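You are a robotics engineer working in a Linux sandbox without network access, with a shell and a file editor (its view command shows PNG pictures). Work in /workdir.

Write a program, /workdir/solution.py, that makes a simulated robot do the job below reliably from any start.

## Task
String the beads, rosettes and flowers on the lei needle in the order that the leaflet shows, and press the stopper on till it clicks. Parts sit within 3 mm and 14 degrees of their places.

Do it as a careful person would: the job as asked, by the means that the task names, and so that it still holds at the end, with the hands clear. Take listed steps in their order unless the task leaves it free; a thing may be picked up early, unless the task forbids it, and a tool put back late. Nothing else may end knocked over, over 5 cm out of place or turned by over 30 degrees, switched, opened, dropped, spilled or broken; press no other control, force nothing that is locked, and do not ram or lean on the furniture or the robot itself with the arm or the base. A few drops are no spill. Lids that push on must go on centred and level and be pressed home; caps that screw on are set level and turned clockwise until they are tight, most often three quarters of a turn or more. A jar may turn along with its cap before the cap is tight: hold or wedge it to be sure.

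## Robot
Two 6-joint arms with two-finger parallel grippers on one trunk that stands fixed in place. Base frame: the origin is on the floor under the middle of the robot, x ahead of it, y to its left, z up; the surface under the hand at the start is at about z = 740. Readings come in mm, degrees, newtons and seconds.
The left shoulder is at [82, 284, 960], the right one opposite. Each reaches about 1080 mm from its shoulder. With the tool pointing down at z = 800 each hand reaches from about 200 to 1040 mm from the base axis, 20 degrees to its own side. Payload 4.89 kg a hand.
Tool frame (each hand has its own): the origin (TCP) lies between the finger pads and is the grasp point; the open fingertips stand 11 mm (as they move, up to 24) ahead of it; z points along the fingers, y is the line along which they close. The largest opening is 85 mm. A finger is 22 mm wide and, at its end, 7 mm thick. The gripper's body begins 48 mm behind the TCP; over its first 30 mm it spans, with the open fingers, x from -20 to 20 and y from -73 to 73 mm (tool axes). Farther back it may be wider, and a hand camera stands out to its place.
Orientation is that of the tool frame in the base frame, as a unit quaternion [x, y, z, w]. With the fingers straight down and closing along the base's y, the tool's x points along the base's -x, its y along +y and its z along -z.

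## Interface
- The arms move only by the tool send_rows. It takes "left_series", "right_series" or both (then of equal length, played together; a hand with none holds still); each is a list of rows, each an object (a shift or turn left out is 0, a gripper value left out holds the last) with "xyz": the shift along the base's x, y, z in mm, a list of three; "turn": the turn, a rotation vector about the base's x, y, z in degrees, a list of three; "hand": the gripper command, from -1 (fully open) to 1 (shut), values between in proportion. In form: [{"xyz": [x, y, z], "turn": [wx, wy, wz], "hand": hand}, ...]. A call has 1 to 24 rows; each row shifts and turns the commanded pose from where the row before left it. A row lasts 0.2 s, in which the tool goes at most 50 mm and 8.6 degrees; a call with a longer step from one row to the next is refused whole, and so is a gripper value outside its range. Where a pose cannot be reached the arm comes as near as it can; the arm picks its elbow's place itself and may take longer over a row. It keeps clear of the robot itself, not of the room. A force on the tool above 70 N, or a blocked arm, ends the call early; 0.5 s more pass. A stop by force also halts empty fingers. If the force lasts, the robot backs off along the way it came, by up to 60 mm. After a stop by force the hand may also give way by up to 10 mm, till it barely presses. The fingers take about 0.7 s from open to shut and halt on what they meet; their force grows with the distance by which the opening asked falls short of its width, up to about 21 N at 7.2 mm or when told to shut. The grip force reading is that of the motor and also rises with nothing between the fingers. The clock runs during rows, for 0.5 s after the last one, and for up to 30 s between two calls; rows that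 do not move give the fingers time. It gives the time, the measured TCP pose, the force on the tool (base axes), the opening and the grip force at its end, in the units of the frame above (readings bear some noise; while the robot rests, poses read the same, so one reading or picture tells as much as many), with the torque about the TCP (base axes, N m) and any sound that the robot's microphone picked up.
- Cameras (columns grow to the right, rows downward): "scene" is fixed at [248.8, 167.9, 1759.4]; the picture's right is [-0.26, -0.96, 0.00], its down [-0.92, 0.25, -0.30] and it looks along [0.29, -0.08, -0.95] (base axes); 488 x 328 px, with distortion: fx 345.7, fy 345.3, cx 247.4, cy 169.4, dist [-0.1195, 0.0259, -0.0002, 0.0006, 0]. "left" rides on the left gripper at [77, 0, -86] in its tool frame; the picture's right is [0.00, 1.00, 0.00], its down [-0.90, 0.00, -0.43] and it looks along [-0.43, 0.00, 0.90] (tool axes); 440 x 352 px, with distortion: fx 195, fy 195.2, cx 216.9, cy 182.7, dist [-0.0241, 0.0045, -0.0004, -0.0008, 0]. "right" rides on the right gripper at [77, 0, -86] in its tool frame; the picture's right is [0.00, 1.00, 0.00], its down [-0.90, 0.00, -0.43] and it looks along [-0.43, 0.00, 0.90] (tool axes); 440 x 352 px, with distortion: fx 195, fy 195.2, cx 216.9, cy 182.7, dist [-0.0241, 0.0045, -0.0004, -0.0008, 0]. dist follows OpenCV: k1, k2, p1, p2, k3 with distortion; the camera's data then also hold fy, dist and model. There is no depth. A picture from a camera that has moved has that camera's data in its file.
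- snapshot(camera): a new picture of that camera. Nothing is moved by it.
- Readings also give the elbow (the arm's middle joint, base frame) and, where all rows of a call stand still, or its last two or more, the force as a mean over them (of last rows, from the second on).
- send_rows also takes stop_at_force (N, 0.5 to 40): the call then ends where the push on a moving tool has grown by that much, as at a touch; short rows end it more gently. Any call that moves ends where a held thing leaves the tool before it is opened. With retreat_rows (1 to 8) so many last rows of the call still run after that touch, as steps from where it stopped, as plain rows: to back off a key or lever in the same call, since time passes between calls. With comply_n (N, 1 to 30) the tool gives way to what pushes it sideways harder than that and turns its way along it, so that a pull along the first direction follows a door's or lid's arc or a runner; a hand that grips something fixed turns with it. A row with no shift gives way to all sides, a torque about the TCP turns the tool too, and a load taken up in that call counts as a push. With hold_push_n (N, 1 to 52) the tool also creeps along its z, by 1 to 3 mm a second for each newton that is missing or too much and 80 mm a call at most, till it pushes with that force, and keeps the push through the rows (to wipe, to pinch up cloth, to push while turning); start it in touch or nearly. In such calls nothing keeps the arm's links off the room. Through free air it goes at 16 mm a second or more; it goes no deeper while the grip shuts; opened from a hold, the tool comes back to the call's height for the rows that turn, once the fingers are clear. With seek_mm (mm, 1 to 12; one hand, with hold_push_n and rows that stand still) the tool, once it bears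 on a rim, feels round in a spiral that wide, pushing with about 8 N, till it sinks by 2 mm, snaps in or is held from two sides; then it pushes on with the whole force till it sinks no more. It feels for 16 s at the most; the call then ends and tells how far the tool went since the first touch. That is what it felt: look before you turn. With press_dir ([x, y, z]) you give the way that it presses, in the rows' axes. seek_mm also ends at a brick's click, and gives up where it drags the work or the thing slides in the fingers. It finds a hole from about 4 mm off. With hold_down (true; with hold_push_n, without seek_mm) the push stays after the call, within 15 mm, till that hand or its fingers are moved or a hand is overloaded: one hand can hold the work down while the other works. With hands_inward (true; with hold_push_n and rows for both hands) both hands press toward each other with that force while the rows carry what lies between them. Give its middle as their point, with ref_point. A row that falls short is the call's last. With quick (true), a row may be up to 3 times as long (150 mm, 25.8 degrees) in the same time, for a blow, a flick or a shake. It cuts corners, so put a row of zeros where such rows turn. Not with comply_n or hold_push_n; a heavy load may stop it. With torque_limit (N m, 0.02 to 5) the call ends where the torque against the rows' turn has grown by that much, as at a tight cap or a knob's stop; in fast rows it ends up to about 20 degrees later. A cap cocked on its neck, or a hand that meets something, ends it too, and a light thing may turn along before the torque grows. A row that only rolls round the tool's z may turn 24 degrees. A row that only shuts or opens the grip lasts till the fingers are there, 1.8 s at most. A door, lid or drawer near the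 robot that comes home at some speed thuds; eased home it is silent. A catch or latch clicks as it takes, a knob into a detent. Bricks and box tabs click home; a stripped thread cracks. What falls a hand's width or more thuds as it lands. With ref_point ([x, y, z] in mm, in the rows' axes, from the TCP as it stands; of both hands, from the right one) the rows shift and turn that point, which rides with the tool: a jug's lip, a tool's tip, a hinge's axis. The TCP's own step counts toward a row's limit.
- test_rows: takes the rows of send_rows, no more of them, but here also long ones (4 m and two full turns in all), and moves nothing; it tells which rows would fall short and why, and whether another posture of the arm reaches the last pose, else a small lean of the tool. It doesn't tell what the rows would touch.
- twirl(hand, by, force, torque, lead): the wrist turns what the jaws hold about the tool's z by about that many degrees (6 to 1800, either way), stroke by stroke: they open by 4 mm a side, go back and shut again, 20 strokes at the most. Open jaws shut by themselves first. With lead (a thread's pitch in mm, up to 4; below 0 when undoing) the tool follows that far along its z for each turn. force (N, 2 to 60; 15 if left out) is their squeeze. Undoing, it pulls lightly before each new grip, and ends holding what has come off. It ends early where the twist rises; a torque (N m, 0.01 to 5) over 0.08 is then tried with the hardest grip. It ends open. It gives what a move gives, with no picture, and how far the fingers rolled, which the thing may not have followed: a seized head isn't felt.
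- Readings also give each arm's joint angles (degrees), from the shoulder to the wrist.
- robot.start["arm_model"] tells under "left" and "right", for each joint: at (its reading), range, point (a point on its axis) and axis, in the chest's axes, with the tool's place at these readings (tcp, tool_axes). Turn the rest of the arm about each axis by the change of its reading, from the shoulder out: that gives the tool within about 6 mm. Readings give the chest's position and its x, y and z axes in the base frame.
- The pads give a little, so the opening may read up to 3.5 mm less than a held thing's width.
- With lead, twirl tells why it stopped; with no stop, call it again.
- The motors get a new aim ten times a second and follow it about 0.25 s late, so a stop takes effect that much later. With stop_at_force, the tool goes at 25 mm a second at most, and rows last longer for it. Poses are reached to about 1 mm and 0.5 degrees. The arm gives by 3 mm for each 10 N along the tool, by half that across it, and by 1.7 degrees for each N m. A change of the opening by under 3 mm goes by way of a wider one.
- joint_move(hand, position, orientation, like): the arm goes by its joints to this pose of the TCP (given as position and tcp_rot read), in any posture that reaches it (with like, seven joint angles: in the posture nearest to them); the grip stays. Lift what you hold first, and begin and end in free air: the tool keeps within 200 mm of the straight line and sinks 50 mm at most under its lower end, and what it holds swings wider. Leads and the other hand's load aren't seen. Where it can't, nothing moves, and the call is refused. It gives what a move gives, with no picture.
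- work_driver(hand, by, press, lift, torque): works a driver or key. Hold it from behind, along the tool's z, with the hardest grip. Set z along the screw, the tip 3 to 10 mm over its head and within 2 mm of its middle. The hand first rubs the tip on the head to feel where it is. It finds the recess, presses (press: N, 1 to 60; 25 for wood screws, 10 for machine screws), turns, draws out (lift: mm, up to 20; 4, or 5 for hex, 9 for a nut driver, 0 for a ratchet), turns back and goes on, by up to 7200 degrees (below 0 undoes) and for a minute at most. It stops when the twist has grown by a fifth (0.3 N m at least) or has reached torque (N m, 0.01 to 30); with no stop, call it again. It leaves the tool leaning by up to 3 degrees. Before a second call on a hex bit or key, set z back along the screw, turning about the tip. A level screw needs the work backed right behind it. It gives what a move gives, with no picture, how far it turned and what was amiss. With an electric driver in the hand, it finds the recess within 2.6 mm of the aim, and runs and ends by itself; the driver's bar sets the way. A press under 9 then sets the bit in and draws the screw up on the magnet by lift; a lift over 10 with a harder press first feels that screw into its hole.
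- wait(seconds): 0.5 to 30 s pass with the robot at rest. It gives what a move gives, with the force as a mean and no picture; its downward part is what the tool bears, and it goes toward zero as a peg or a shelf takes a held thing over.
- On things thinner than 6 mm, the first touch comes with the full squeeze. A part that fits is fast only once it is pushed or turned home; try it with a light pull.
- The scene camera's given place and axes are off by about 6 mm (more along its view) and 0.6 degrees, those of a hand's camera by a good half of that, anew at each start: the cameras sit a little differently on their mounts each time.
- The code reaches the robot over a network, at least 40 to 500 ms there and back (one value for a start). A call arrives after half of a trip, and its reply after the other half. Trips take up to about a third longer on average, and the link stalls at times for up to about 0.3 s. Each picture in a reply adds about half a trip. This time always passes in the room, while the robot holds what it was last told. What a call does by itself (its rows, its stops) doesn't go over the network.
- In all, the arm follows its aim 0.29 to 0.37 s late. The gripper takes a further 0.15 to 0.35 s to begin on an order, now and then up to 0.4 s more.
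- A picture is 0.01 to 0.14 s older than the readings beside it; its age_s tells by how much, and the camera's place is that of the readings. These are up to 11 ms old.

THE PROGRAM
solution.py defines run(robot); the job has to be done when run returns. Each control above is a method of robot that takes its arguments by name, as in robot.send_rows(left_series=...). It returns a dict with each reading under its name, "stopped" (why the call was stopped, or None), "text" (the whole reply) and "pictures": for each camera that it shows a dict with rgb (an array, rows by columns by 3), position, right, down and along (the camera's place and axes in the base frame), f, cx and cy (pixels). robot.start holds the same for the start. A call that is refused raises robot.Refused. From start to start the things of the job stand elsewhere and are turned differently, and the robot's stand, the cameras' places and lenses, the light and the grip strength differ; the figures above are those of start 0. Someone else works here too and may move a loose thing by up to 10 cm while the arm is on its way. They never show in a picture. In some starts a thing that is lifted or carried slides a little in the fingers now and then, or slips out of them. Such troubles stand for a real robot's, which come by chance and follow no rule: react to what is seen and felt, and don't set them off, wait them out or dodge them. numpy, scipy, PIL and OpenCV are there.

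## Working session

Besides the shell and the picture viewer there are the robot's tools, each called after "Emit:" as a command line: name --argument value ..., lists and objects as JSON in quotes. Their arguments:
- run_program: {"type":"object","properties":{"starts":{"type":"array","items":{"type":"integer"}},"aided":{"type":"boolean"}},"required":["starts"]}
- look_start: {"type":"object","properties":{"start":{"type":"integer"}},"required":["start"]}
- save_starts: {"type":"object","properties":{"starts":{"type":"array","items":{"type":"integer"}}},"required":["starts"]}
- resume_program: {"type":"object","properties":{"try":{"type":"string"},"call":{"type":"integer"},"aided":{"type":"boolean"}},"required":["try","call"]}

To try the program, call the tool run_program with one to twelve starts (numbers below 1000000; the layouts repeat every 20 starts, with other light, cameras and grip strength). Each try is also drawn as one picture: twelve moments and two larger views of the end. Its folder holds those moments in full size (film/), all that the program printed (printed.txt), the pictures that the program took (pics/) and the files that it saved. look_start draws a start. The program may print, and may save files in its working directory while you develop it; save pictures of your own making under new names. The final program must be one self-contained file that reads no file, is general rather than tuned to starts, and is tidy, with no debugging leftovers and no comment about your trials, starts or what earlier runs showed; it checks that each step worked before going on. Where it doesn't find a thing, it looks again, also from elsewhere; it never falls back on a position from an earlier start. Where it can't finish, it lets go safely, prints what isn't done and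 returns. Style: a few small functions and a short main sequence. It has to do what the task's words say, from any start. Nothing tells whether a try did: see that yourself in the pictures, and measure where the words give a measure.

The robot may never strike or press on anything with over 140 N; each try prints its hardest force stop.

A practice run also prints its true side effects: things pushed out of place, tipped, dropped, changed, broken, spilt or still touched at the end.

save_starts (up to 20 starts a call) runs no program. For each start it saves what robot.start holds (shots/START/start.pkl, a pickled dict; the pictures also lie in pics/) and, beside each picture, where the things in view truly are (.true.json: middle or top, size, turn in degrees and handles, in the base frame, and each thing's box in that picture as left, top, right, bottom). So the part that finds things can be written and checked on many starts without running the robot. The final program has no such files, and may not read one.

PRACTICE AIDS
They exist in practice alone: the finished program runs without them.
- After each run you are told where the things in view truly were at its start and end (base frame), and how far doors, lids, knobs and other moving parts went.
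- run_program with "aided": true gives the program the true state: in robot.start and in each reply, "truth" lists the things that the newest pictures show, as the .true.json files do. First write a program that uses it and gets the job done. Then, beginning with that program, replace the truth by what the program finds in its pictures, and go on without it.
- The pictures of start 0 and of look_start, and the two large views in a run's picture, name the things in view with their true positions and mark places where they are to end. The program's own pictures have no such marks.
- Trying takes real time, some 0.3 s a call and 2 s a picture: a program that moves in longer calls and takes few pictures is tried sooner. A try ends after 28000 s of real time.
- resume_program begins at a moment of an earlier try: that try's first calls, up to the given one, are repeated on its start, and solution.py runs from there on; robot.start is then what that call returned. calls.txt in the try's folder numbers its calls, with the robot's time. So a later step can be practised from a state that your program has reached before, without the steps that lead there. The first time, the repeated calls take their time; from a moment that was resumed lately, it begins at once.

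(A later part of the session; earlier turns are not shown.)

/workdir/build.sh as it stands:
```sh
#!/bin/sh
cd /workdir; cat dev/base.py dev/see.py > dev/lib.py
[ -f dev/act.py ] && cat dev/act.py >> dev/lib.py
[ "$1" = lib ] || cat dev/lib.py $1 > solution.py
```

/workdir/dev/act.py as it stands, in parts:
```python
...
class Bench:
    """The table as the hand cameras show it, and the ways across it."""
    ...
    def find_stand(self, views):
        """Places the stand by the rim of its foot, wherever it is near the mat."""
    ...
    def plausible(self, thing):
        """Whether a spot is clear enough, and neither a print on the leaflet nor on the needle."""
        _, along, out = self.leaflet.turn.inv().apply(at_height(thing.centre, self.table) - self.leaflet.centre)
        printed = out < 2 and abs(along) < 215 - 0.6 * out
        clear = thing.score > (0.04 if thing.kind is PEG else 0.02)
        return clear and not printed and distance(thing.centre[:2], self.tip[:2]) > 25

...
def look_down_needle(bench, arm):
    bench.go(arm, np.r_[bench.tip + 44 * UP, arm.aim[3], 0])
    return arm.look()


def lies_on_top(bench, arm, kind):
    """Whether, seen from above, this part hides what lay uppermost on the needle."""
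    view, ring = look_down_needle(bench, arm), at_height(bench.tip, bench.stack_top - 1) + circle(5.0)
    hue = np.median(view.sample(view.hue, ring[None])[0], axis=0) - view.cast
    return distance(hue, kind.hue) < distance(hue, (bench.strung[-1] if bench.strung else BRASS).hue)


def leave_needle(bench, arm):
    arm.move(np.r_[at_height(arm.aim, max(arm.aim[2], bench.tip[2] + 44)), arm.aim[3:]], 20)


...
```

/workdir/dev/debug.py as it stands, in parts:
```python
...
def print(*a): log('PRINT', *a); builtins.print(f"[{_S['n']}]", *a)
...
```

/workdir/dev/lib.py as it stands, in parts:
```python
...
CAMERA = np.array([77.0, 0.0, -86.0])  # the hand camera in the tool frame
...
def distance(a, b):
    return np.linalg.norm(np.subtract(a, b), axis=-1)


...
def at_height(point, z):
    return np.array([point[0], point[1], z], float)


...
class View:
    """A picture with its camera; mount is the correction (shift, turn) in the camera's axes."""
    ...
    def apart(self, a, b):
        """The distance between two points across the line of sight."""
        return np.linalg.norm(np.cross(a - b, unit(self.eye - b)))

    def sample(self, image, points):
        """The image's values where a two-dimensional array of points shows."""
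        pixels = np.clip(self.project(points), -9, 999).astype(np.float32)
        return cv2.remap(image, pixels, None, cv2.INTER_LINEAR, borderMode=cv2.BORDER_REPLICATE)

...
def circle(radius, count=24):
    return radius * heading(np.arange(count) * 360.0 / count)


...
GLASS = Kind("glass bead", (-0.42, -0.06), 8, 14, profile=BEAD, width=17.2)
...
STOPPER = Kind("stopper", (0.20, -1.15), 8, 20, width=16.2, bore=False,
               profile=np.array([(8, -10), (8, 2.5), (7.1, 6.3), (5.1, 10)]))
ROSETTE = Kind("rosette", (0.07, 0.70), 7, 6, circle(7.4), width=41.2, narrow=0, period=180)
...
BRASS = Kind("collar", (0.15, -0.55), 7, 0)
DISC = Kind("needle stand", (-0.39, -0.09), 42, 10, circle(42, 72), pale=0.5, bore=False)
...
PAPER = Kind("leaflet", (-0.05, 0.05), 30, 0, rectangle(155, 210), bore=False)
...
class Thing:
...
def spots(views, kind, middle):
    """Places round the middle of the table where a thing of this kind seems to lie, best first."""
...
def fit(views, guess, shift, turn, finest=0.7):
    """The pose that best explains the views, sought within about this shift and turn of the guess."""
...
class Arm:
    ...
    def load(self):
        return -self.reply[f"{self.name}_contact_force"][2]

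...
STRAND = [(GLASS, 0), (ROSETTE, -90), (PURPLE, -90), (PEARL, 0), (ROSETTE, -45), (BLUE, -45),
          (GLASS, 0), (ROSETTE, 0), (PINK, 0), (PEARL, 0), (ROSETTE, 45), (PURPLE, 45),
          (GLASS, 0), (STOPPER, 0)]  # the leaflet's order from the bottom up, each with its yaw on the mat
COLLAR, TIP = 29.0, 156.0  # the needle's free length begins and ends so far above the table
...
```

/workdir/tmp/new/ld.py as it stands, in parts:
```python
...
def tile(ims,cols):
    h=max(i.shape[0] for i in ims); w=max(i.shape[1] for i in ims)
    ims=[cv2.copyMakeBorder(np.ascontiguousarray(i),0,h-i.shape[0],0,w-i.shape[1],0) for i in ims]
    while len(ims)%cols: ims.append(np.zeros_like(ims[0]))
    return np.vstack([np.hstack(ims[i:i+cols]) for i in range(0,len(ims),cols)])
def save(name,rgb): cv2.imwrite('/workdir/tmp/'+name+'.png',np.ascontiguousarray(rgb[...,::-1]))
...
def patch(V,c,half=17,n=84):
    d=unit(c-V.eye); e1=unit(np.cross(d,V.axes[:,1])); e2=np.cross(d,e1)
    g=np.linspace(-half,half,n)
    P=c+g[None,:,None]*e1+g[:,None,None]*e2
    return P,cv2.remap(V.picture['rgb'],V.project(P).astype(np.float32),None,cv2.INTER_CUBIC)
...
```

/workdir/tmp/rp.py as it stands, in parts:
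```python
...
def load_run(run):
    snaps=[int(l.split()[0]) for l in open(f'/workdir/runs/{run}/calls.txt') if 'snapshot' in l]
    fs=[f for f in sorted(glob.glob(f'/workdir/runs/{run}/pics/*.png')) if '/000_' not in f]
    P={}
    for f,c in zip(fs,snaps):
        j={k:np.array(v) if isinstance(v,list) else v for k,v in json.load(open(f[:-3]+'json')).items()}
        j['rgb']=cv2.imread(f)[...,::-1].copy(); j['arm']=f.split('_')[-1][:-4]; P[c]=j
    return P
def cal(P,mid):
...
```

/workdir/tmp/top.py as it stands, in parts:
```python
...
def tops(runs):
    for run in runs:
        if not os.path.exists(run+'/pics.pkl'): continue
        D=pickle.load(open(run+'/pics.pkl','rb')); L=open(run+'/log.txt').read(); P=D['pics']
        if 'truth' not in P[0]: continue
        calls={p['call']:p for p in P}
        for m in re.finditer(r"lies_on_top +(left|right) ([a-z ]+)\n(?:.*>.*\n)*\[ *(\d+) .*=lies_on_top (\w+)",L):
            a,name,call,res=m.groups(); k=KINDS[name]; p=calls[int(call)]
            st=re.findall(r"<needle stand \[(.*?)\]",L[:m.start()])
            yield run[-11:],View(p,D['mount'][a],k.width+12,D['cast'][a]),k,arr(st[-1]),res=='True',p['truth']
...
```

```bash
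cd /workdir; cat tmp/rp.py tmp/seq.py; ls runs/025_start53 | head; grep -n -i -E 'snap\b|heard' runs/025_start53/calls.txt | head; sed -n '470,520p' runs/025_start53/calls.txt | cut -c1-220
```

```text
from ld import *
import json,glob,types
def load_run(run):
    snaps=[int(l.split()[0]) for l in open(f'/workdir/runs/{run}/calls.txt') if 'snapshot' in l]
    fs=[f for f in sorted(glob.glob(f'/workdir/runs/{run}/pics/*.png')) if '/000_' not in f]
    P={}
    for f,c in zip(fs,snaps):
        j={k:np.array(v) if isinstance(v,list) else v for k,v in json.load(open(f[:-3]+'json')).items()}
        j['rgb']=cv2.imread(f)[...,::-1].copy(); j['arm']=f.split('_')[-1][:-4]; P[c]=j
    return P
def cal(P,mid):
    out={}
    for a,side in (('left',1),('right',-1)):
        own=[View(p,width=85) for c,p in P.items() if p['arm']==a and 3<c<=31][:9]
        felt=grid(mid+(0,203*side,10),100,100,5)
        m,l=calibrate(own,at_height(felt.mean((0,1)),740))
        out[a]=m,np.nanmedian(median_over(own,felt,lambda view:view.sample(view.hue,felt)),(0,1))
    return out
from ld import *
import json,glob,sys
run,a,b=sys.argv[1],int(sys.argv[2]),int(sys.argv[3])
snaps=[l.split() for l in open(f'../runs/{run}/calls.txt') if 'snapshot' in l]
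fs=[f for f in sorted(glob.glob(f'../runs/{run}/pics/*.png')) if '/000_' not in f]
ims=[]
for f,c in zip(fs,snaps):
    if a<=int(c[0])<=b:
        im=cv2.imread(f)[...,::-1].copy(); j=json.load(open(f[:-3]+'json'))
        cv2.putText(im,f"{c[0]} {c[1]}s {f.split('_')[-1][0]} {np.round(j['position']).astype(int)}",(3,16),0,.55,(255,255,0),2); ims.append(im)
print(len(fs),len(snaps),len(ims)); save('o',tile(ims,int(sys.argv[4]) if len(sys.argv)>4 else 4))
calls.txt
film
film.png
pics
printed.txt
solution.py
470 801.6 s send_rows
471 806.1 s send_rows
472 808.1 s send_rows
473 809.7 s send_rows
474 810.9 s send_rows
475 811.1 s snapshot
476 812.5 s send_rows
477 815.4 s send_rows
478 817.9 s send_rows
479 818.1 s snapshot
480 818.5 s snapshot
481 820.4 s send_rows
482 820.6 s snapshot
483 820.9 s snapshot
484 822.9 s send_rows
485 823.1 s snapshot
486 823.5 s snapshot
487 825.5 s send_rows
488 825.7 s snapshot
489 826.0 s snapshot
490 827.8 s send_rows
491 828.0 s snapshot
492 828.4 s snapshot
493 843.8 s send_rows
494 845.9 s send_rows
495 846.1 s snapshot
496 847.5 s send_rows
497 850.4 s send_rows
498 852.8 s send_rows
499 853.1 s snapshot
500 853.4 s snapshot
501 855.2 s send_rows
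502 855.4 s snapshot
503 855.8 s snapshot
504 857.8 s send_rows
505 858.0 s snapshot
506 858.3 s snapshot
507 860.3 s send_rows
508 860.5 s snapshot
509 860.9 s snapshot
510 862.6 s send_rows
511 862.9 s snapshot
512 863.2 s snapshot
513 877.9 s send_rows
514 880.1 s send_rows
515 880.4 s snapshot
516 881.7 s send_rows
517 884.6 s send_rows
518 887.9 s send_rows
519 888.1 s snapshot
520 888.5 s snapshot
```

```bash
cd /workdir/tmp; python seq.py 025_start53 450 496 4; sed -n '448,476p' ../runs/025_start53/calls.txt | cut -c1-100 | tr '\n' ';'
```

```text
221 221 18
448 769.5 s send_rows;449 769.7 s snapshot;450 771.4 s send_rows;451 771.6 s snapshot;452 773.6 s send_rows;453 773.9 s snapshot;454 776.8 s send_rows;455 778.3 s send_rows;456 779.5 s send_rows;457 779.7 s snapshot;458 782.0 s send_rows;459 783.8 s send_rows;460 785.4 s send_rows;461 787.1 s send_rows;462 790.2 s send_rows;463 790.4 s snapshot;464 792.4 s send_rows;465 792.6 s snapshot;466 794.6 s send_rows;467 794.8 s snapshot;468 796.9 s send_rows;469 798.2 s send_rows;470 801.6 s send_rows;471 806.1 s send_rows;472 808.1 s send_rows;473 809.7 s send_rows;474 810.9 s send_rows;475 811.1 s snapshot;476 812.5 s send_rows;
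```

View /workdir/tmp/o.png

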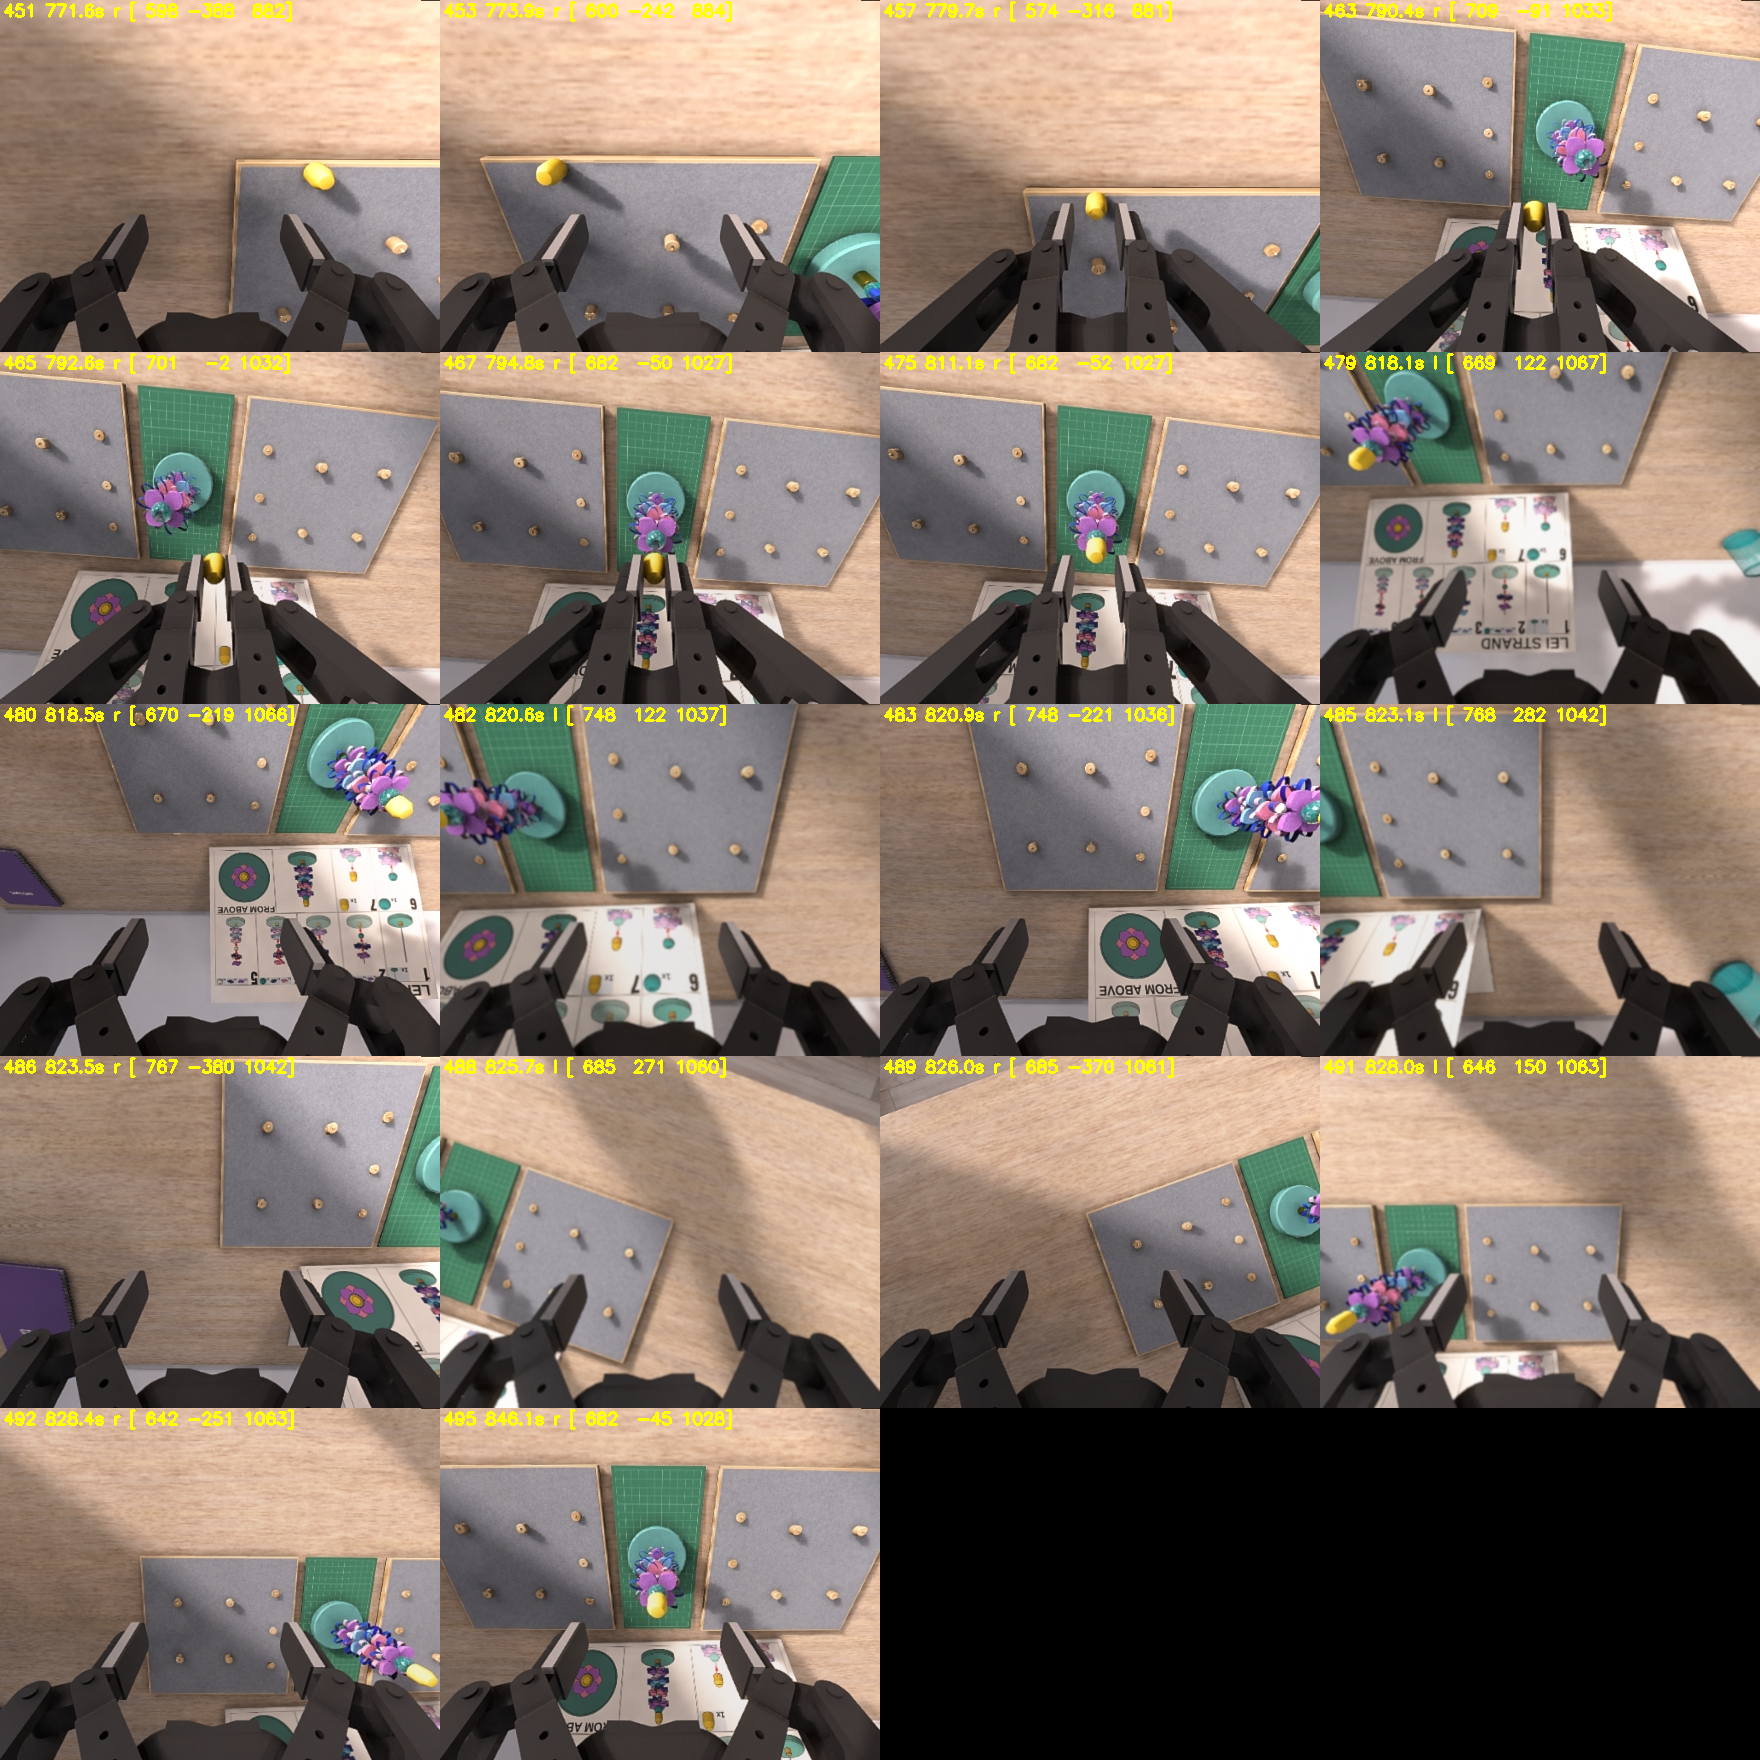

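```bash
cd /workdir/tmp; ls -d ../runs/*/pics.pkl | sed 's/..\/runs\///; s/\/pics.pkl//' | tr '\n' ' '; grep -n -A4 'lies_on_top' ../runs/024_start35/log.txt | cut -c1-200 | head -30; cat ld.py; cat top.py
```

```text
012_start21 013_start22 013_start34 013_start36 014_start22 014_start27 014_start28 014_start32 014_start36 014_start39 015_start22 015_start23 015_start31 016_start22 017_start20 017_start24 017_start25 017_start26 017_start29 017_start30 017_start31 017_start33 018_start26 018_start30 018_start33 018_start35 018_start37 018_start38 019_start30 019_start35 019_start37 019_start38 020_start38 023_start52 024_start30 024_start35 024_start37 024_start38 024_start48 024_start52 60:[  70  130.9] lies_on_top  right glass bead
61-[  71  133.1]     > r 7  [708.6 -39.3 942. ] F [-0.2  0.3  0.1] w 85.1 0.1 
62:[  72  133.1] =lies_on_top False
63-[  72  133.1] fetch  glass bead
64-[  72  133.1]  inspect  right <glass bead [565.96 -49.87 752.15] ax[0. 0. 1.] yaw0 s0.13>
65-[  73  136.2]      > r 9  [637.8 -50.5 796.4] F [-0.7 -0.1 -0.2] w 85.1 0.0 
66-[  75  138.0]      > r 3  [ 588.8 -121.2  798.2] F [-0.7  0.9 -0.1] w 85.1 0.2 
--
101:[ 102  183.3]  lies_on_top  right glass bead
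102-[ 103  184.5]      > r 2  [708.  -41.3 939.3] F [ 0.9 -0.1  0.2] w 28.9 0.1 
103:[ 104  184.5]  =lies_on_top True
104-[ 104  184.5] fetch  rosette
105-[ 105  187.7]     > r 10  [ 571.5 -399.8  968.1] F [ 0.5  0.9 -0.6] w 28.9 0.0 
106-[ 105  187.7]  inspect  left <rosette [671.96 242.13 761.15] ax[0. 0. 1.] yaw0 s0.07>
107-[ 106  190.8]      > l 10  [698.9 342.5 803.6] F [ 0.3 -0.8  0.5] w 84.6 0.0 
--
147:[ 140  264.8] lies_on_top  right rosette
148-[ 141  267.1]     > r 7  [707.7 -39.7 940.4] F [-0.3  0.   0.7] w 85.5 0.1 
149:[ 142  267.1] =lies_on_top False
150-[ 142  267.1] fetch  rosette
151-[ 143  270.3]     > r 10  [ 572.1 -397.6  968.2] F [0.5 0.2 1. ] w 85.5 0.1 
152-[ 143  270.3]  inspect  left <rosette [641.96  16.13 749.15] ax[0. 0. 1.] yaw0 s0.12>
153-[ 144  274.5]      > l 15  [706.   52.  792.3] F [-0.5  0.2  0.1] w 85.1 0.0 
--
190:[ 183  372.4] lies_on_top  right rosette
191-[ 184  374.7]     > r 7  [709.8 -42.2 938.4] F [-0.1 -0.5  0.7] w 85.5 0.0 
192:[ 185  374.7] =lies_on_top False
193-[ 185  374.7] fetch  rosette
194-[ 186  377.9]     > r 10  [ 572.  -398.7  970.1] F [ 0.4  0.  -0.2] w 85.5 0.0 
195-[ 186  377.9]  inspect  left <rosette [635.96  14.13 749.15] ax[0. 0. 1.] yaw0 s0.1>
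import pickle,glob,sys
sys.path.insert(0,'/workdir/dev')
from lib import *
def load():
    D={}
    for f in sorted(glob.glob('/workdir/runs/0*/data.pkl')):
        D[int(f.split('start')[1].split('/')[0])]=pickle.load(open(f,'rb'))
    return dict(sorted(D.items()))
def tile(ims,cols):
    h=max(i.shape[0] for i in ims); w=max(i.shape[1] for i in ims)
    ims=[cv2.copyMakeBorder(np.ascontiguousarray(i),0,h-i.shape[0],0,w-i.shape[1],0) for i in ims]
    while len(ims)%cols: ims.append(np.zeros_like(ims[0]))
    return np.vstack([np.hstack(ims[i:i+cols]) for i in range(0,len(ims),cols)])
def save(name,rgb): cv2.imwrite('/workdir/tmp/'+name+'.png',np.ascontiguousarray(rgb[...,::-1]))
M=pickle.load(open('/workdir/tmp/mounts.pkl','rb'))
def views(D,s,a): return [View(p,M[s,a][0],85) for p in D[s][a]]
np.set_printoptions(precision=2,suppress=True,linewidth=170)
def current(t,now):
    c=np.array(t['centre'])
    near=[u for u in now if np.linalg.norm(np.array(u['centre'])-c)<12]
    return min(near,key=lambda u:np.linalg.norm(np.array(u['centre'])-c)) if near else t
def patch(V,c,half=17,n=84):
    d=unit(c-V.eye); e1=unit(np.cross(d,V.axes[:,1])); e2=np.cross(d,e1)
    g=np.linspace(-half,half,n)
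    P=c+g[None,:,None]*e1+g[:,None,None]*e2
    return P,cv2.remap(V.picture['rgb'],V.project(P).astype(np.float32),None,cv2.INTER_CUBIC)
import time,warnings; warnings.simplefilter('ignore')
def cast_of(VV,c):
    g=grid(c,100,100,5)
    return np.array([np.nanmedian(median_over(VV,g,lambda v:v.sample(v.hue,g)[...,k])) for k in (0,1)])
def survey(D,s):
    out={}
    for a,side in (('left',1),('right',-1)):
        VV=views(D,s,a); c=cast_of(VV,D[s]['S']+[10,side*203,10])
        for v in VV: v.cast=c
        out[a]=VV
    return out
def kind_of(t,S):
    n=t['name']; c=t['centre']
    if 'flower' in n: return [PINK,PURPLE,BLUE,PURPLE][int((c[0]>S[0]+10)*2+(c[1]-S[1]<-228))]
    return {'glass bead':GLASS,'pearl bead':PEARL,'needle stopper':STOPPER,'ribbon rosette':ROSETTE}.get(n)
from ld import *
import re,os
KINDS={k.name:k for k in (GLASS,PEARL,STOPPER,ROSETTE,PURPLE,BLUE,PINK)}
def arr(s): return np.array(s.split(),float)
def tops(runs):
    for run in runs:
        if not os.path.exists(run+'/pics.pkl'): continue
        D=pickle.load(open(run+'/pics.pkl','rb')); L=open(run+'/log.txt').read(); P=D['pics']
        if 'truth' not in P[0]: continue
        calls={p['call']:p for p in P}
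        for m in re.finditer(r"lies_on_top +(left|right) ([a-z ]+)\n(?:.*>.*\n)*\[ *(\d+) .*=lies_on_top (\w+)",L):
            a,name,call,res=m.groups(); k=KINDS[name]; p=calls[int(call)]
            st=re.findall(r"<needle stand \[(.*?)\]",L[:m.start()])
            yield run[-11:],View(p,D['mount'][a],k.width+12,D['cast'][a]),k,arr(st[-1]),res=='True',p['truth']
if __name__=='__main__':
    E={}; ims=[]
    for run,v,k,st,res,T in tops(sorted(glob.glob('../runs/01[3457]*'))):
        if not(k.flat and res): continue
        key='rosette' if k is ROSETTE else 'flower'; per=180 if k is ROSETTE else 90
        T=[t for t in T if key in t['name'] and 'board' not in t['name'] and t['centre'][2]>780]
        if not T: continue
        t=max(T,key=lambda t:t['centre'][2]); z=t['centre'][2]
        res=[]
        for off in (0,15,-15):
            f=fit([v],Thing(k,at_height(st,z),about_z(t['yaw']+off)),(2,2,0),(0,0,25))
            res.append(wrap(f.yaw-t['yaw'],per))
        E.setdefault((key,round(z/5)*5),[]).append(res+[f.score[0]])
        if len(ims)<8: ims.append(patch(v,at_height(st,z),40,200)[1])
    for k,e in sorted(E.items()):
        e=np.array(e); print(k,len(e),'mean',e[:,:3].mean().round(1),'sd',e[:,:3].std().round(1),'max',np.abs(e[:,:3]).max().round(1),'smin',e[:,3].min().round(2))
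    save('a',tile(ims,4))
```

```bash
cd /workdir/tmp; cat > top_data.py <<'E'
from rp import *
import re,os
def arr(s): return np.array(s.split(),float)
out=[]
for run in sorted(glob.glob('../runs/01[345789]*')+glob.glob('../runs/024*')):
    if not os.path.exists(run+'/pics.pkl'): continue
    D=pickle.load(open(run+'/pics.pkl','rb')); L=open(run+'/log.txt').read(); calls={p['call']:p for p in D['pics']}; n=0
    for m in re.finditer(r"lies_on_top +(left|right) ([a-z ]+)\n(?:.*>.*\n)*\[ *(\d+) .*=lies_on_top (\w+)",L):
        a,name,call,res=m.groups(); p={k:v for k,v in calls[int(call)].items() if k!='truth'}
        if n>13 or STRAND[n][0].name!=name: print('odd',run,call,name,n); break
        st=arr(re.findall(r"<needle stand \[(.*?)\]",L[:m.start()])[-1]); n+=res=='True'
        out.append((run[-11:],int(call),p,D['mount'][a],D['cast'][a],st,n))
    del D
print(len(out),flush=True)
S={41:(610,10),42:None,43:(560,110),47:(760,60),48:(660,110),54:(610,-40),55:(710,-40),56:(710,60),59:(760,10),40:(610,10),44:(610,10),45:(560,60),46:(710,-40),49:(660,-90),50:(610,-40),51:(710,10),53:(760,-40),57:(560,10),58:(710,-40)}
for s,xy in S.items():
    if xy is None: continue
    run=glob.glob(f'../runs/02[15]_start{s}')[0][8:]; P=load_run(run); mid=np.array([xy[0]+10,xy[1],740.]); C=cal(P,mid); n=0; last=-9; k=0
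    for c,p in P.items():
        R=np.array([p[k] for k in ('right','down','along')]).T; tool=R@np.array([[0,1,0],[-.9,0,-.43],[-.43,0,.9]]); tcp=p['position']-tool@CAMERA
        if tool[2,2]>-.98 or distance(tcp[:2],xy)>9 or abs(tcp[2]-940)>2.5: continue
        v=View(p,C[p['arm']][0],30,C[p['arm']][1]); yellow=np.median(v.sample(v.hue,(tcp+tool@(0,0,19)+circle(2))[None])[0],0)[1]<-.6
        if c-last==2 and STRAND[n-1][0].flat: continue
        if P.get(c-2) is not None and P.get(c-4) is not None and c-last>4 and n>=12: continue   # still holding
        st=fit([v],Thing(DISC,at_height(tcp,751)),(5,5,0),(0,0,0)).centre; st=np.r_[tcp[:2],751] if distance(st[:2],tcp[:2])>3 else st
        if n<14:
            top=740+COLLAR+sum(k.height for k,_ in STRAND[:n]); h=np.median(v.sample(v.hue,(at_height(st,top-1)+circle(5.))[None])[0],0)-v.cast
            ok=distance(h,STRAND[n][0].hue)<distance(h,(STRAND[n-1][0] if n else BRASS).hue) or (n==13 and s==53); n+=ok; last=c if ok else -9
        out.append((run,c,p,*C[p['arm']],st,n)); k+=1
    print(run,n,k,flush=True)
pickle.dump(out,open('top.pkl','wb'))
E
time python top_data.py
```

```text
631
021_start41 14 19
021_start43 14 16
021_start47 14 16
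021_start48 14 18
021_start54 14 18
021_start55 14 18
021_start56 14 19
021_start59 14 18
025_start40 14 18
025_start44 14 17
025_start45 14 18
025_start46 14 18
025_start49 14 17
025_start50 14 17
025_start51 14 20
025_start53 14 22
025_start57 14 18
025_start58 14 18
real	2m50.303s
user	3m11.321s
sys	0m15.355s
```

```bash
cd /workdir/tmp; cat > top2.py <<'E'
from ld import *
D=pickle.load(open('top.pkl','rb'))
keep=[]
for i,d in enumerate(D):
    if d[0].startswith(('021','025')) and i and not (d[6]!=D[i-1][6] and d[6]>0) and not (d[0]=='025_start53' and d[6]==14): continue
    keep.append(d)
KS=[BRASS]+[k for k,_ in STRAND]
def hue_at(v,st,z,r): return np.median(v.sample(v.hue,(at_height(st,z)+circle(r))[None])[0],0)-v.cast
E={}; ims={}
for run,c,p,m,cast,st,n in keep:
    v=View(p,m,30,cast); top=lambda n:740+COLLAR+sum(k.height for k in KS[1:n+1])
    if n:
        h=hue_at(v,st,top(n-1)-1,5.); E.setdefault((n,'yes'),[]).append((distance(h,KS[n-1].hue)-distance(h,KS[n].hue))/distance(KS[n-1].hue,KS[n].hue))
        ims.setdefault(n,[]).append((E[n,'yes'][-1],run,patch(v,at_height(st,top(n-1)),25,110)[1]))
    if n<14:
        h=hue_at(v,st,top(n)-1,5.); E.setdefault((n+1,'no'),[]).append((distance(h,KS[n+1].hue)-distance(h,KS[n].hue))/distance(KS[n+1].hue,KS[n].hue))
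for n in range(1,15):
    print(n,KS[n].name.ljust(14),*[f"{w}: N{len(E[n,w])} {np.sort(E[n,w])[:4]} med {np.median(E[n,w]):.2f}" for w in ('yes','no') if (n,w) in E],sep=' | ')
save('o',tile([im for n in range(1,15) for _,_,im in (lambda l:l[:3]+l[-1:])(sorted(ims[n],key=lambda t:t[0]))],12))
pickle.dump(keep,open('top_keep.pkl','wb'))
E
python top2.py
```

```text
1 | glass bead     | yes: N65 [0.68 0.82 0.83 0.89] med 0.97 | no: N16 [0.94 0.95 0.97 0.98] med 0.98
2 | rosette        | yes: N62 [0.4  0.59 0.6  0.6 ] med 0.75 | no: N65 [-0.7   0.88  0.88  0.88] med 0.98
3 | purple flower  | yes: N65 [0.79 0.86 0.87 0.87] med 0.96 | no: N62 [0.76 0.77 0.77 0.78] med 0.89
4 | pearl bead     | yes: N65 [0.85 0.86 0.86 0.87] med 0.92 | no: N65 [0.86 0.9  0.91 0.93] med 0.98
5 | rosette        | yes: N62 [0.7  0.73 0.76 0.76] med 0.92 | no: N65 [0.86 0.87 0.87 0.89] med 0.94
6 | blue flower    | yes: N59 [0.9  0.95 0.95 0.95] med 0.99 | no: N62 [0.88 0.89 0.9  0.9 ] med 0.96
7 | glass bead     | yes: N75 [0.52 0.53 0.53 0.56] med 0.74 | no: N59 [0.81 0.85 0.86 0.9 ] med 0.94
8 | rosette        | yes: N66 [0.71 0.72 0.74 0.76] med 0.92 | no: N75 [0.79 0.79 0.8  0.8 ] med 0.88
9 | pink flower    | yes: N54 [0.77 0.86 0.91 0.92] med 0.96 | no: N66 [0.91 0.92 0.93 0.94] med 0.98
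10 | pearl bead     | yes: N69 [0.22 0.84 0.86 0.86] med 0.91 | no: N54 [0.75 0.76 0.91 0.95] med 0.99
11 | rosette        | yes: N63 [0.67 0.77 0.79 0.85] med 0.99 | no: N69 [-1.    0.86  0.86  0.89] med 0.95
12 | purple flower  | yes: N53 [0.82 0.86 0.87 0.91] med 0.98 | no: N63 [0.81 0.86 0.86 0.87] med 0.97
13 | glass bead     | yes: N62 [0.69 0.69 0.7  0.7 ] med 0.85 | no: N53 [0.96 0.96 0.97 0.97] med 0.99
14 | stopper        | yes: N53 [-0.37 -0.34 -0.25 -0.22] med 0.98 | no: N62 [0.71 0.76 0.78 0.78] med 0.86
```

View /workdir/tmp/o.png

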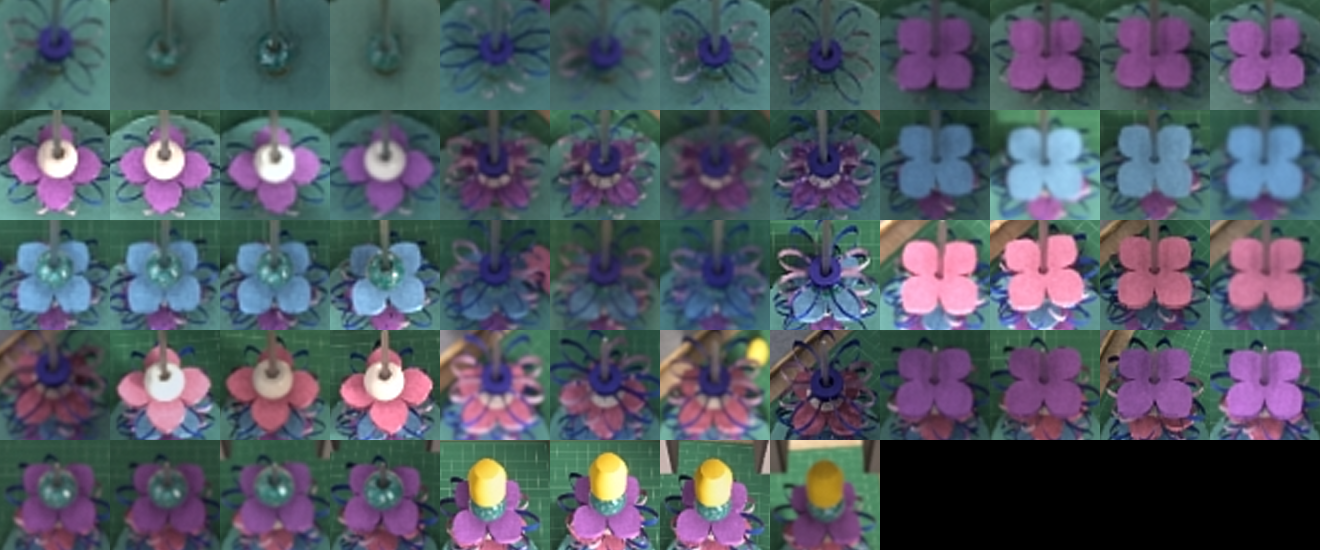

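```bash
cd /workdir/tmp; cat > top3.py <<'E'
from ld import *
D=pickle.load(open('top_keep.pkl','rb'))
KS=[BRASS]+[k for k,_ in STRAND]
def hue_at(v,st,z,r): return np.median(v.sample(v.hue,(at_height(st,z)+circle(r))[None])[0],0)-v.cast
top=lambda n:740+COLLAR+sum(k.height for k in KS[1:n+1])
E={}
for run,c,p,m,cast,st,n in D:
    if n not in (1,10,13,14): continue
    v=View(p,m,30,cast)
    if n<13:
        h=hue_at(v,st,top(n)-1,5.)
        if distance(h,ROSETTE.hue)<distance(h,KS[n].hue): print(run,c,n,h,st)
    else:
        for up in (-1,4,8,11,14):
            h=hue_at(v,st,top(13)+up,5.); E.setdefault((n,up),[]).append((distance(h,GLASS.hue)-distance(h,STOPPER.hue))/distance(GLASS.hue,STOPPER.hue))
for k,e in sorted(E.items()): print(k,np.sort(e)[:5],np.sort(e)[-5:])
E
python top3.py
```

```text
021_start47 424 10 [0.07 0.71] [758.81  59.27 751.  ]
025_start40 149 1 [-0.05  0.61] [609.09   7.69 751.  ]
(13, -1) [-0.98 -0.96 -0.95 -0.93 -0.93] [-0.79 -0.78 -0.78 -0.76 -0.71]
(13, 4) [-0.85 -0.84 -0.83 -0.82 -0.81] [-0.68 -0.68 -0.68 -0.65 -0.65]
(13, 8) [-0.88 -0.88 -0.86 -0.85 -0.85] [-0.75 -0.74 -0.74 -0.73 -0.73]
(13, 11) [-0.89 -0.86 -0.85 -0.84 -0.84] [-0.73 -0.72 -0.72 -0.72 -0.71]
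(13, 14) [-0.97 -0.96 -0.96 -0.96 -0.93] [-0.72 -0.72 -0.71 -0.7  -0.69]
(14, -1) [-0.37 -0.34 -0.25 -0.22 -0.19] [0.99 0.99 1.   1.   1.  ]
(14, 4) [-0.34 -0.15 -0.12 -0.1  -0.08] [0.99 0.99 1.   1.   1.  ]
(14, 8) [-0.27  0.07  0.09  0.1   0.15] [0.99 1.   1.   1.   1.  ]
(14, 11) [-0.2   0.22  0.22  0.23  0.27] [1. 1. 1. 1. 1.]
(14, 14) [-0.11  0.31  0.34  0.36  0.38] [1. 1. 1. 1. 1.]
```

```bash
cd /workdir/tmp; cat > top4.py <<'E'
from ld import *
D=pickle.load(open('top_keep.pkl','rb'))
KS=[BRASS]+[k for k,_ in STRAND]
top=lambda n:740+COLLAR+sum(k.height for k in KS[1:n+1])
E={}; F={}
for run,c,p,m,cast,st,n in D:
    if n<13: continue
    v=View(p,m,30,cast)
    for up in (8,13):
        E.setdefault((n,up),[]).append(np.median(v.sample(v.hue,(at_height(st,top(13)+up)+circle(5.))[None])[0],0)-v.cast)
    g=Thing(STOPPER,at_height(st,top(13)+15)); f=fit([v],g,(4,4,0),(0,0,0)); F.setdefault(n,[]).append((f.score[0],v.apart(f.centre,g.centre)))
for k,e in sorted(E.items()): e=np.array(e); e=e[np.argsort(e[:,1])]; print(k,e[:3].tolist().__repr__()[:0],np.round(e[:3],2).tolist(),np.round(e[-4:],2).tolist())
for k,e in F.items(): e=np.array(e); print(k,'score',np.sort(e[:,0])[:4],np.sort(e[:,0])[-4:],'apart',np.sort(e[:,1])[:3],np.sort(e[:,1])[-3:])
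E
python top4.py
```

```text
(13, 8)  [[-0.23000000417232513, -0.05999999865889549], [-0.20999999344348907, -0.05999999865889549], [-0.23999999463558197, -0.05000000074505806]] [[-0.2800000011920929, -0.0], [-0.20000000298023224, 0.0], [-0.2199999988079071, 0.0], [-0.25, 0.009999999776482582]]
(13, 13)  [[-0.4000000059604645, -0.1899999976158142], [-0.3799999952316284, -0.18000000715255737], [-0.44999998807907104, -0.11999999731779099]] [[-0.2199999988079071, -0.009999999776482582], [-0.20999999344348907, -0.009999999776482582], [-0.18000000715255737, 0.009999999776482582], [-0.17000000178813934, 0.019999999552965164]]
(14, 8)  [[0.14000000059604645, -1.309999942779541], [0.1899999976158142, -1.2999999523162842], [0.1899999976158142, -1.2799999713897705]] [[0.009999999776482582, -0.6100000143051147], [0.019999999552965164, -0.6000000238418579], [0.009999999776482582, -0.5799999833106995], [0.009999999776482582, -0.33000001311302185]]
(14, 13)  [[0.20000000298023224, -1.2999999523162842], [0.20000000298023224, -1.2899999618530273], [0.20000000298023224, -1.2799999713897705]] [[0.029999999329447746, -0.7599999904632568], [0.03999999910593033, -0.75], [0.029999999329447746, -0.7300000190734863], [0.019999999552965164, -0.41999998688697815]]
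13 score [0.2  0.21 0.21 0.25] [0.54 0.54 0.55 0.57] apart [1.24 1.53 2.28] [ 8.89  9.16 11.7 ]
14 score [0.71 0.71 0.71 0.71] [0.77 0.78 0.78 0.79] apart [0.22 0.5  0.73] [2.11 2.32 3.03]
```

```bash
cd /workdir; python - <<'E'
s=open('dev/act.py').read()
old=s[s.index("def lies_on_top(bench, arm, kind):"):s.index("def leave_needle(bench, arm):")]
new='''def lies_on_top(bench, arm, kind):
    """Whether, seen from above, this part hides what lay uppermost on the needle."""
    view, level = look_down_needle(bench, arm), bench.stack_top + (13 if kind is STOPPER else -1)
    hue = np.median(view.sample(view.hue, at_height(bench.tip, level) + circle(5.0)[None])[0], axis=0) - view.cast
    if kind is STOPPER:  # strong light bleaches it, but nothing else there is at all yellow
        return hue[1] < -0.3 or any(each.clicked for each in bench.arms)
    return distance(hue, kind.hue) < distance(hue, (bench.strung[-1] if bench.strung else BRASS).hue)


'''
open('dev/act.py','w').write(s.replace(old,new))
E
./build.sh lib; cd tmp; cat > stock2.py <<'E'
from rp import *
import re
S={41:(610,10),43:(560,110),47:(760,60),48:(660,110),52:(660,-40),54:(610,-40),55:(710,-40),56:(710,60),59:(760,10),40:(610,10),44:(610,10),45:(560,60),46:(710,-40),49:(660,-90),50:(610,-40),51:(710,10),53:(760,-40),57:(560,10),58:(710,-40)}
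class R: start={'left_position':[500,300,1000],'left_tcp_rot':[0,1,0,0],'right_position':[500,-300,1000],'right_tcp_rot':[0,1,0,0]}
for s,xy in list(S.items())[int(sys.argv[1])::2]:
    run=glob.glob(f'../runs/02[15]_start{s}')[0][8:]; P=load_run(run); mid=np.array([xy[0]+10,xy[1],740.]); C=cal(P,mid)
    V=[View(p,C[p['arm']][0],85,C[p['arm']][1]) for c,p in P.items() if 3<c<=31]; b=Bench(R); b.middle=mid; b.find_stand(V[-10:])
    b.leaflet=fit(V[-10:],Thing(PAPER,mid+(252,0,134),Rotation.from_euler("y",-60,degrees=True)),(30,150,0),(0,0,8),2); out=[]
    for kind in dict.fromkeys(k for k,_ in STRAND):
        n=sum(k is kind for k,_ in STRAND); f=[t.score for t in spots(V,kind,mid) if b.plausible(t)]+[0]*5
        out.append(f"{kind.name[:4]} {f[n-1]:.3f}/{f[n]:.3f}")
    print(s,*out,'sat %.2f'%np.mean([(v.picture['rgb'].max(2)>=250).mean() for v in V]),flush=True)
E
(python stock2.py 0 > s1.txt & python stock2.py 1 > s2.txt; wait); cat s1.txt s2.txt
```

```text
41 glas 0.104/0.000 rose 0.065/0.000 purp 0.142/0.000 pear 0.042/0.034 blue 0.107/0.000 pink 0.081/0.000 stop 0.113/0.000 sat 0.05
47 glas 0.090/0.000 rose 0.053/0.000 purp 0.143/0.000 pear 0.161/0.023 blue 0.113/0.000 pink 0.114/0.000 stop 0.089/0.000 sat 0.00
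52 glas 0.124/0.000 rose 0.061/0.000 purp 0.138/0.000 pear 0.066/0.040 blue 0.093/0.000 pink 0.075/0.000 stop 0.073/0.000 sat 0.02
55 glas 0.088/0.000 rose 0.056/0.000 purp 0.142/0.000 pear 0.111/0.030 blue 0.095/0.000 pink 0.122/0.000 stop 0.094/0.000 sat 0.05
59 glas 0.096/0.000 rose 0.054/0.000 purp 0.141/0.000 pear 0.121/0.029 blue 0.109/0.000 pink 0.113/0.000 stop 0.093/0.000 sat 0.00
44 glas 0.129/0.000 rose 0.053/0.000 purp 0.139/0.000 pear 0.051/0.034 blue 0.109/0.000 pink 0.049/0.000 stop 0.091/0.000 sat 0.01
46 glas 0.056/0.000 rose 0.046/0.020 purp 0.138/0.000 pear 0.091/0.030 blue 0.099/0.000 pink 0.124/0.000 stop 0.112/0.000 sat 0.01
50 glas 0.194/0.000 rose 0.054/0.000 purp 0.142/0.000 pear 0.131/0.041 blue 0.114/0.000 pink 0.117/0.000 stop 0.148/0.000 sat 0.00
53 glas 0.101/0.000 rose 0.057/0.000 purp 0.131/0.000 pear 0.115/0.046 blue 0.107/0.000 pink 0.077/0.000 stop 0.091/0.000 sat 0.02
58 glas 0.069/0.000 rose 0.060/0.000 purp 0.135/0.000 pear 0.088/0.047 blue 0.109/0.000 pink 0.120/0.000 stop 0.134/0.000 sat 0.00
43 glas 0.090/0.000 rose 0.051/0.000 purp 0.145/0.000 pear 0.128/0.040 blue 0.113/0.000 pink 0.114/0.000 stop 0.121/0.000 sat 0.03
48 glas 0.083/0.000 rose 0.050/0.000 purp 0.142/0.000 pear 0.079/0.037 blue 0.113/0.000 pink 0.102/0.000 stop 0.207/0.000 sat 0.01
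54 glas 0.116/0.000 rose 0.063/0.000 purp 0.143/0.000 pear 0.119/0.029 blue 0.110/0.000 pink 0.130/0.000 stop 0.152/0.000 sat 0.00
56 glas 0.099/0.000 rose 0.055/0.000 purp 0.146/0.000 pear 0.071/0.031 blue 0.111/0.000 pink 0.122/0.000 stop 0.105/0.000 sat 0.02
40 glas 0.107/0.000 rose 0.062/0.000 purp 0.138/0.000 pear 0.060/0.024 blue 0.114/0.000 pink 0.070/0.000 stop 0.116/0.000 sat 0.03
45 glas 0.091/0.000 rose 0.065/0.000 purp 0.144/0.000 pear 0.058/0.023 blue 0.115/0.000 pink 0.119/0.000 stop 0.101/0.000 sat 0.01
49 glas 0.106/0.000 rose 0.061/0.000 purp 0.146/0.000 pear 0.094/0.050 blue 0.112/0.000 pink 0.128/0.000 stop 0.130/0.000 sat 0.00
51 glas 0.124/0.000 rose 0.050/0.000 purp 0.144/0.000 pear 0.161/0.029 blue 0.112/0.000 pink 0.119/0.000 stop 0.088/0.000 sat 0.00
57 glas 0.082/0.000 rose 0.064/0.000 purp 0.133/0.000 pear 0.068/0.051 blue 0.114/0.000 pink 0.121/0.000 stop 0.121/0.000 sat 0.00
```

View /workdir/runs/025_start40/film.png

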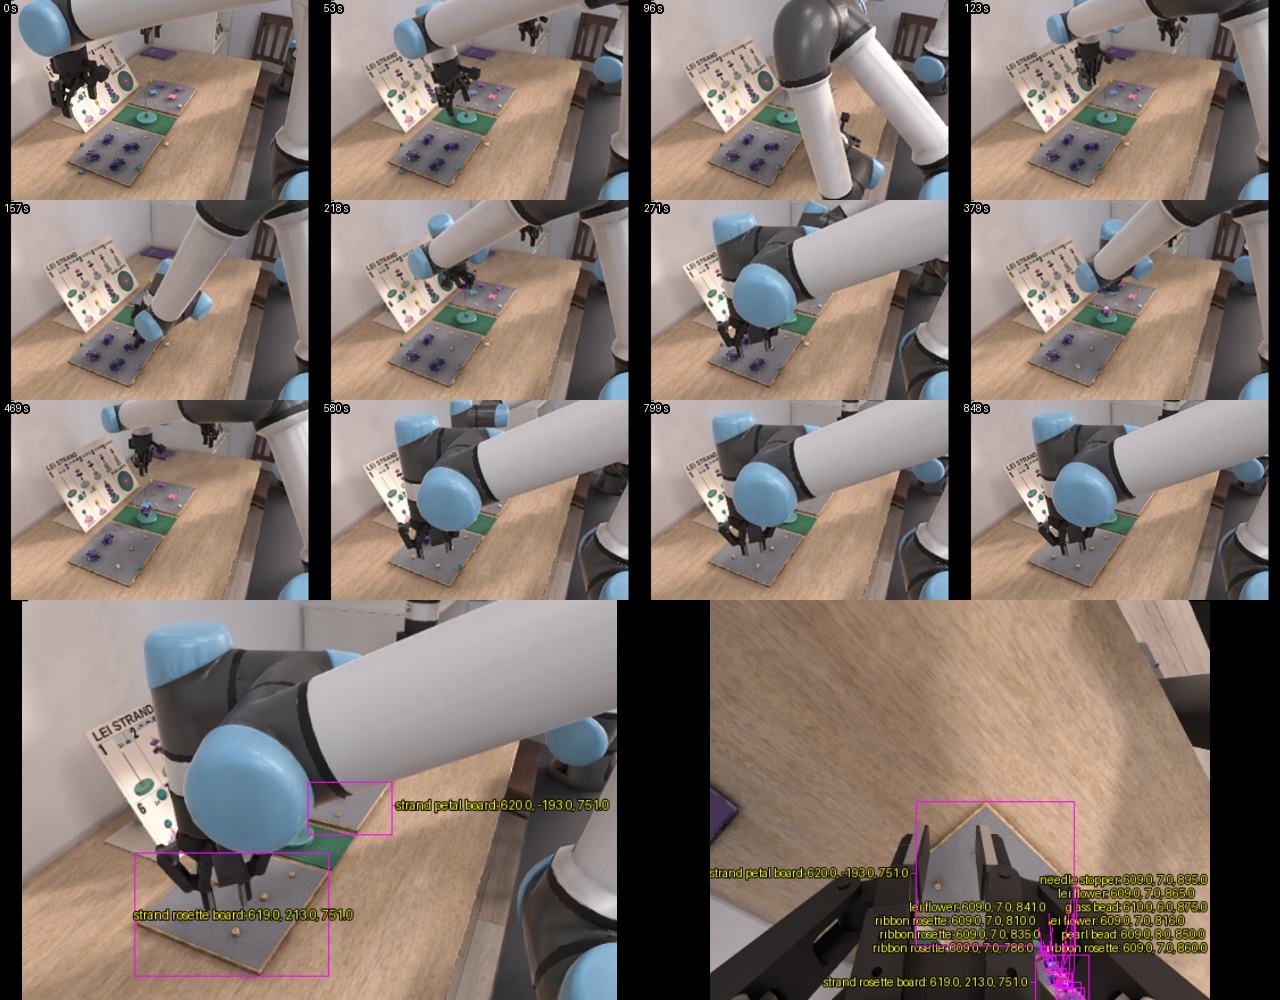

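```bash
cd /workdir; ls runs/025_start40/film; python - <<'E'
import json,glob
for f in sorted(glob.glob('shots/0/pics/*.true.json'))[:1]:
    j=json.load(open(f)); print(f, type(j), (list(j.keys()) if isinstance(j,dict) else len(j)))
    T=j if isinstance(j,list) else j.get('things',j)
    for t in T: 
        if any(w in t['name'] for w in ('stand','mat','stopper','leaf')): print(t)
E
```

```text
00_0s.png
01_53s.png
02_96s.png
03_123s.png
04_157s.png
05_218s.png
06_271s.png
07_379s.png
08_469s.png
09_580s.png
10_799s.png
11_848s.png
shots/0/pics/000_left.true.json <class 'dict'> ['time_s', 'things']
{'name': 'needle stopper', 'centre': [737.0, -276.0, 760.0], 'size': [16.0, 16.0, 20.0], 'yaw': -40.0, 'tilt': 0, 'foot_top_z': [750.0, 770.0]}
{'name': 'lei needle stand', 'centre': [610.0, 10.0, 820.0], 'size': [84.0, 84.0, 153.0], 'yaw': -90.0, 'tilt': 0, 'foot_top_z': [743.0, 896.0], 'box': [-14, 136, 53, 180]}
```

```bash
cd /workdir; ./build.sh; awk 'length>120' solution.py; cp solution.py tmp/final_v8.py; cp dev/act.py tmp/act_v8.py; cd tmp; python - <<'E'
from ld import *
import types, lib
D=pickle.load(open('top_keep.pkl','rb')); KS=[k for k,_ in STRAND]; bad=0; N=0
class R: start={'left_position':[500,300,1000],'left_tcp_rot':[0,1,0,0],'right_position':[500,-300,1000],'right_tcp_rot':[0,1,0,0]}
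for run,c,p,m,cast,st,n in D:
    v=View(p,m,30,cast); lib.look_down_needle=lambda b,a:v; b=Bench(R); b.stand=Thing(DISC,st)
    for k,want in ((n-1,True),(n,False)):
        if 0<=k<14:
            b.strung=KS[:k]; N+=1
            if bool(lies_on_top(b,None,KS[k]))!=want: bad+=1; print(run,c,k,want)
print(N,bad)
E
cd ..
```

```text
021_start47 424 10 False
025_start40 149 1 False
1709 2
```

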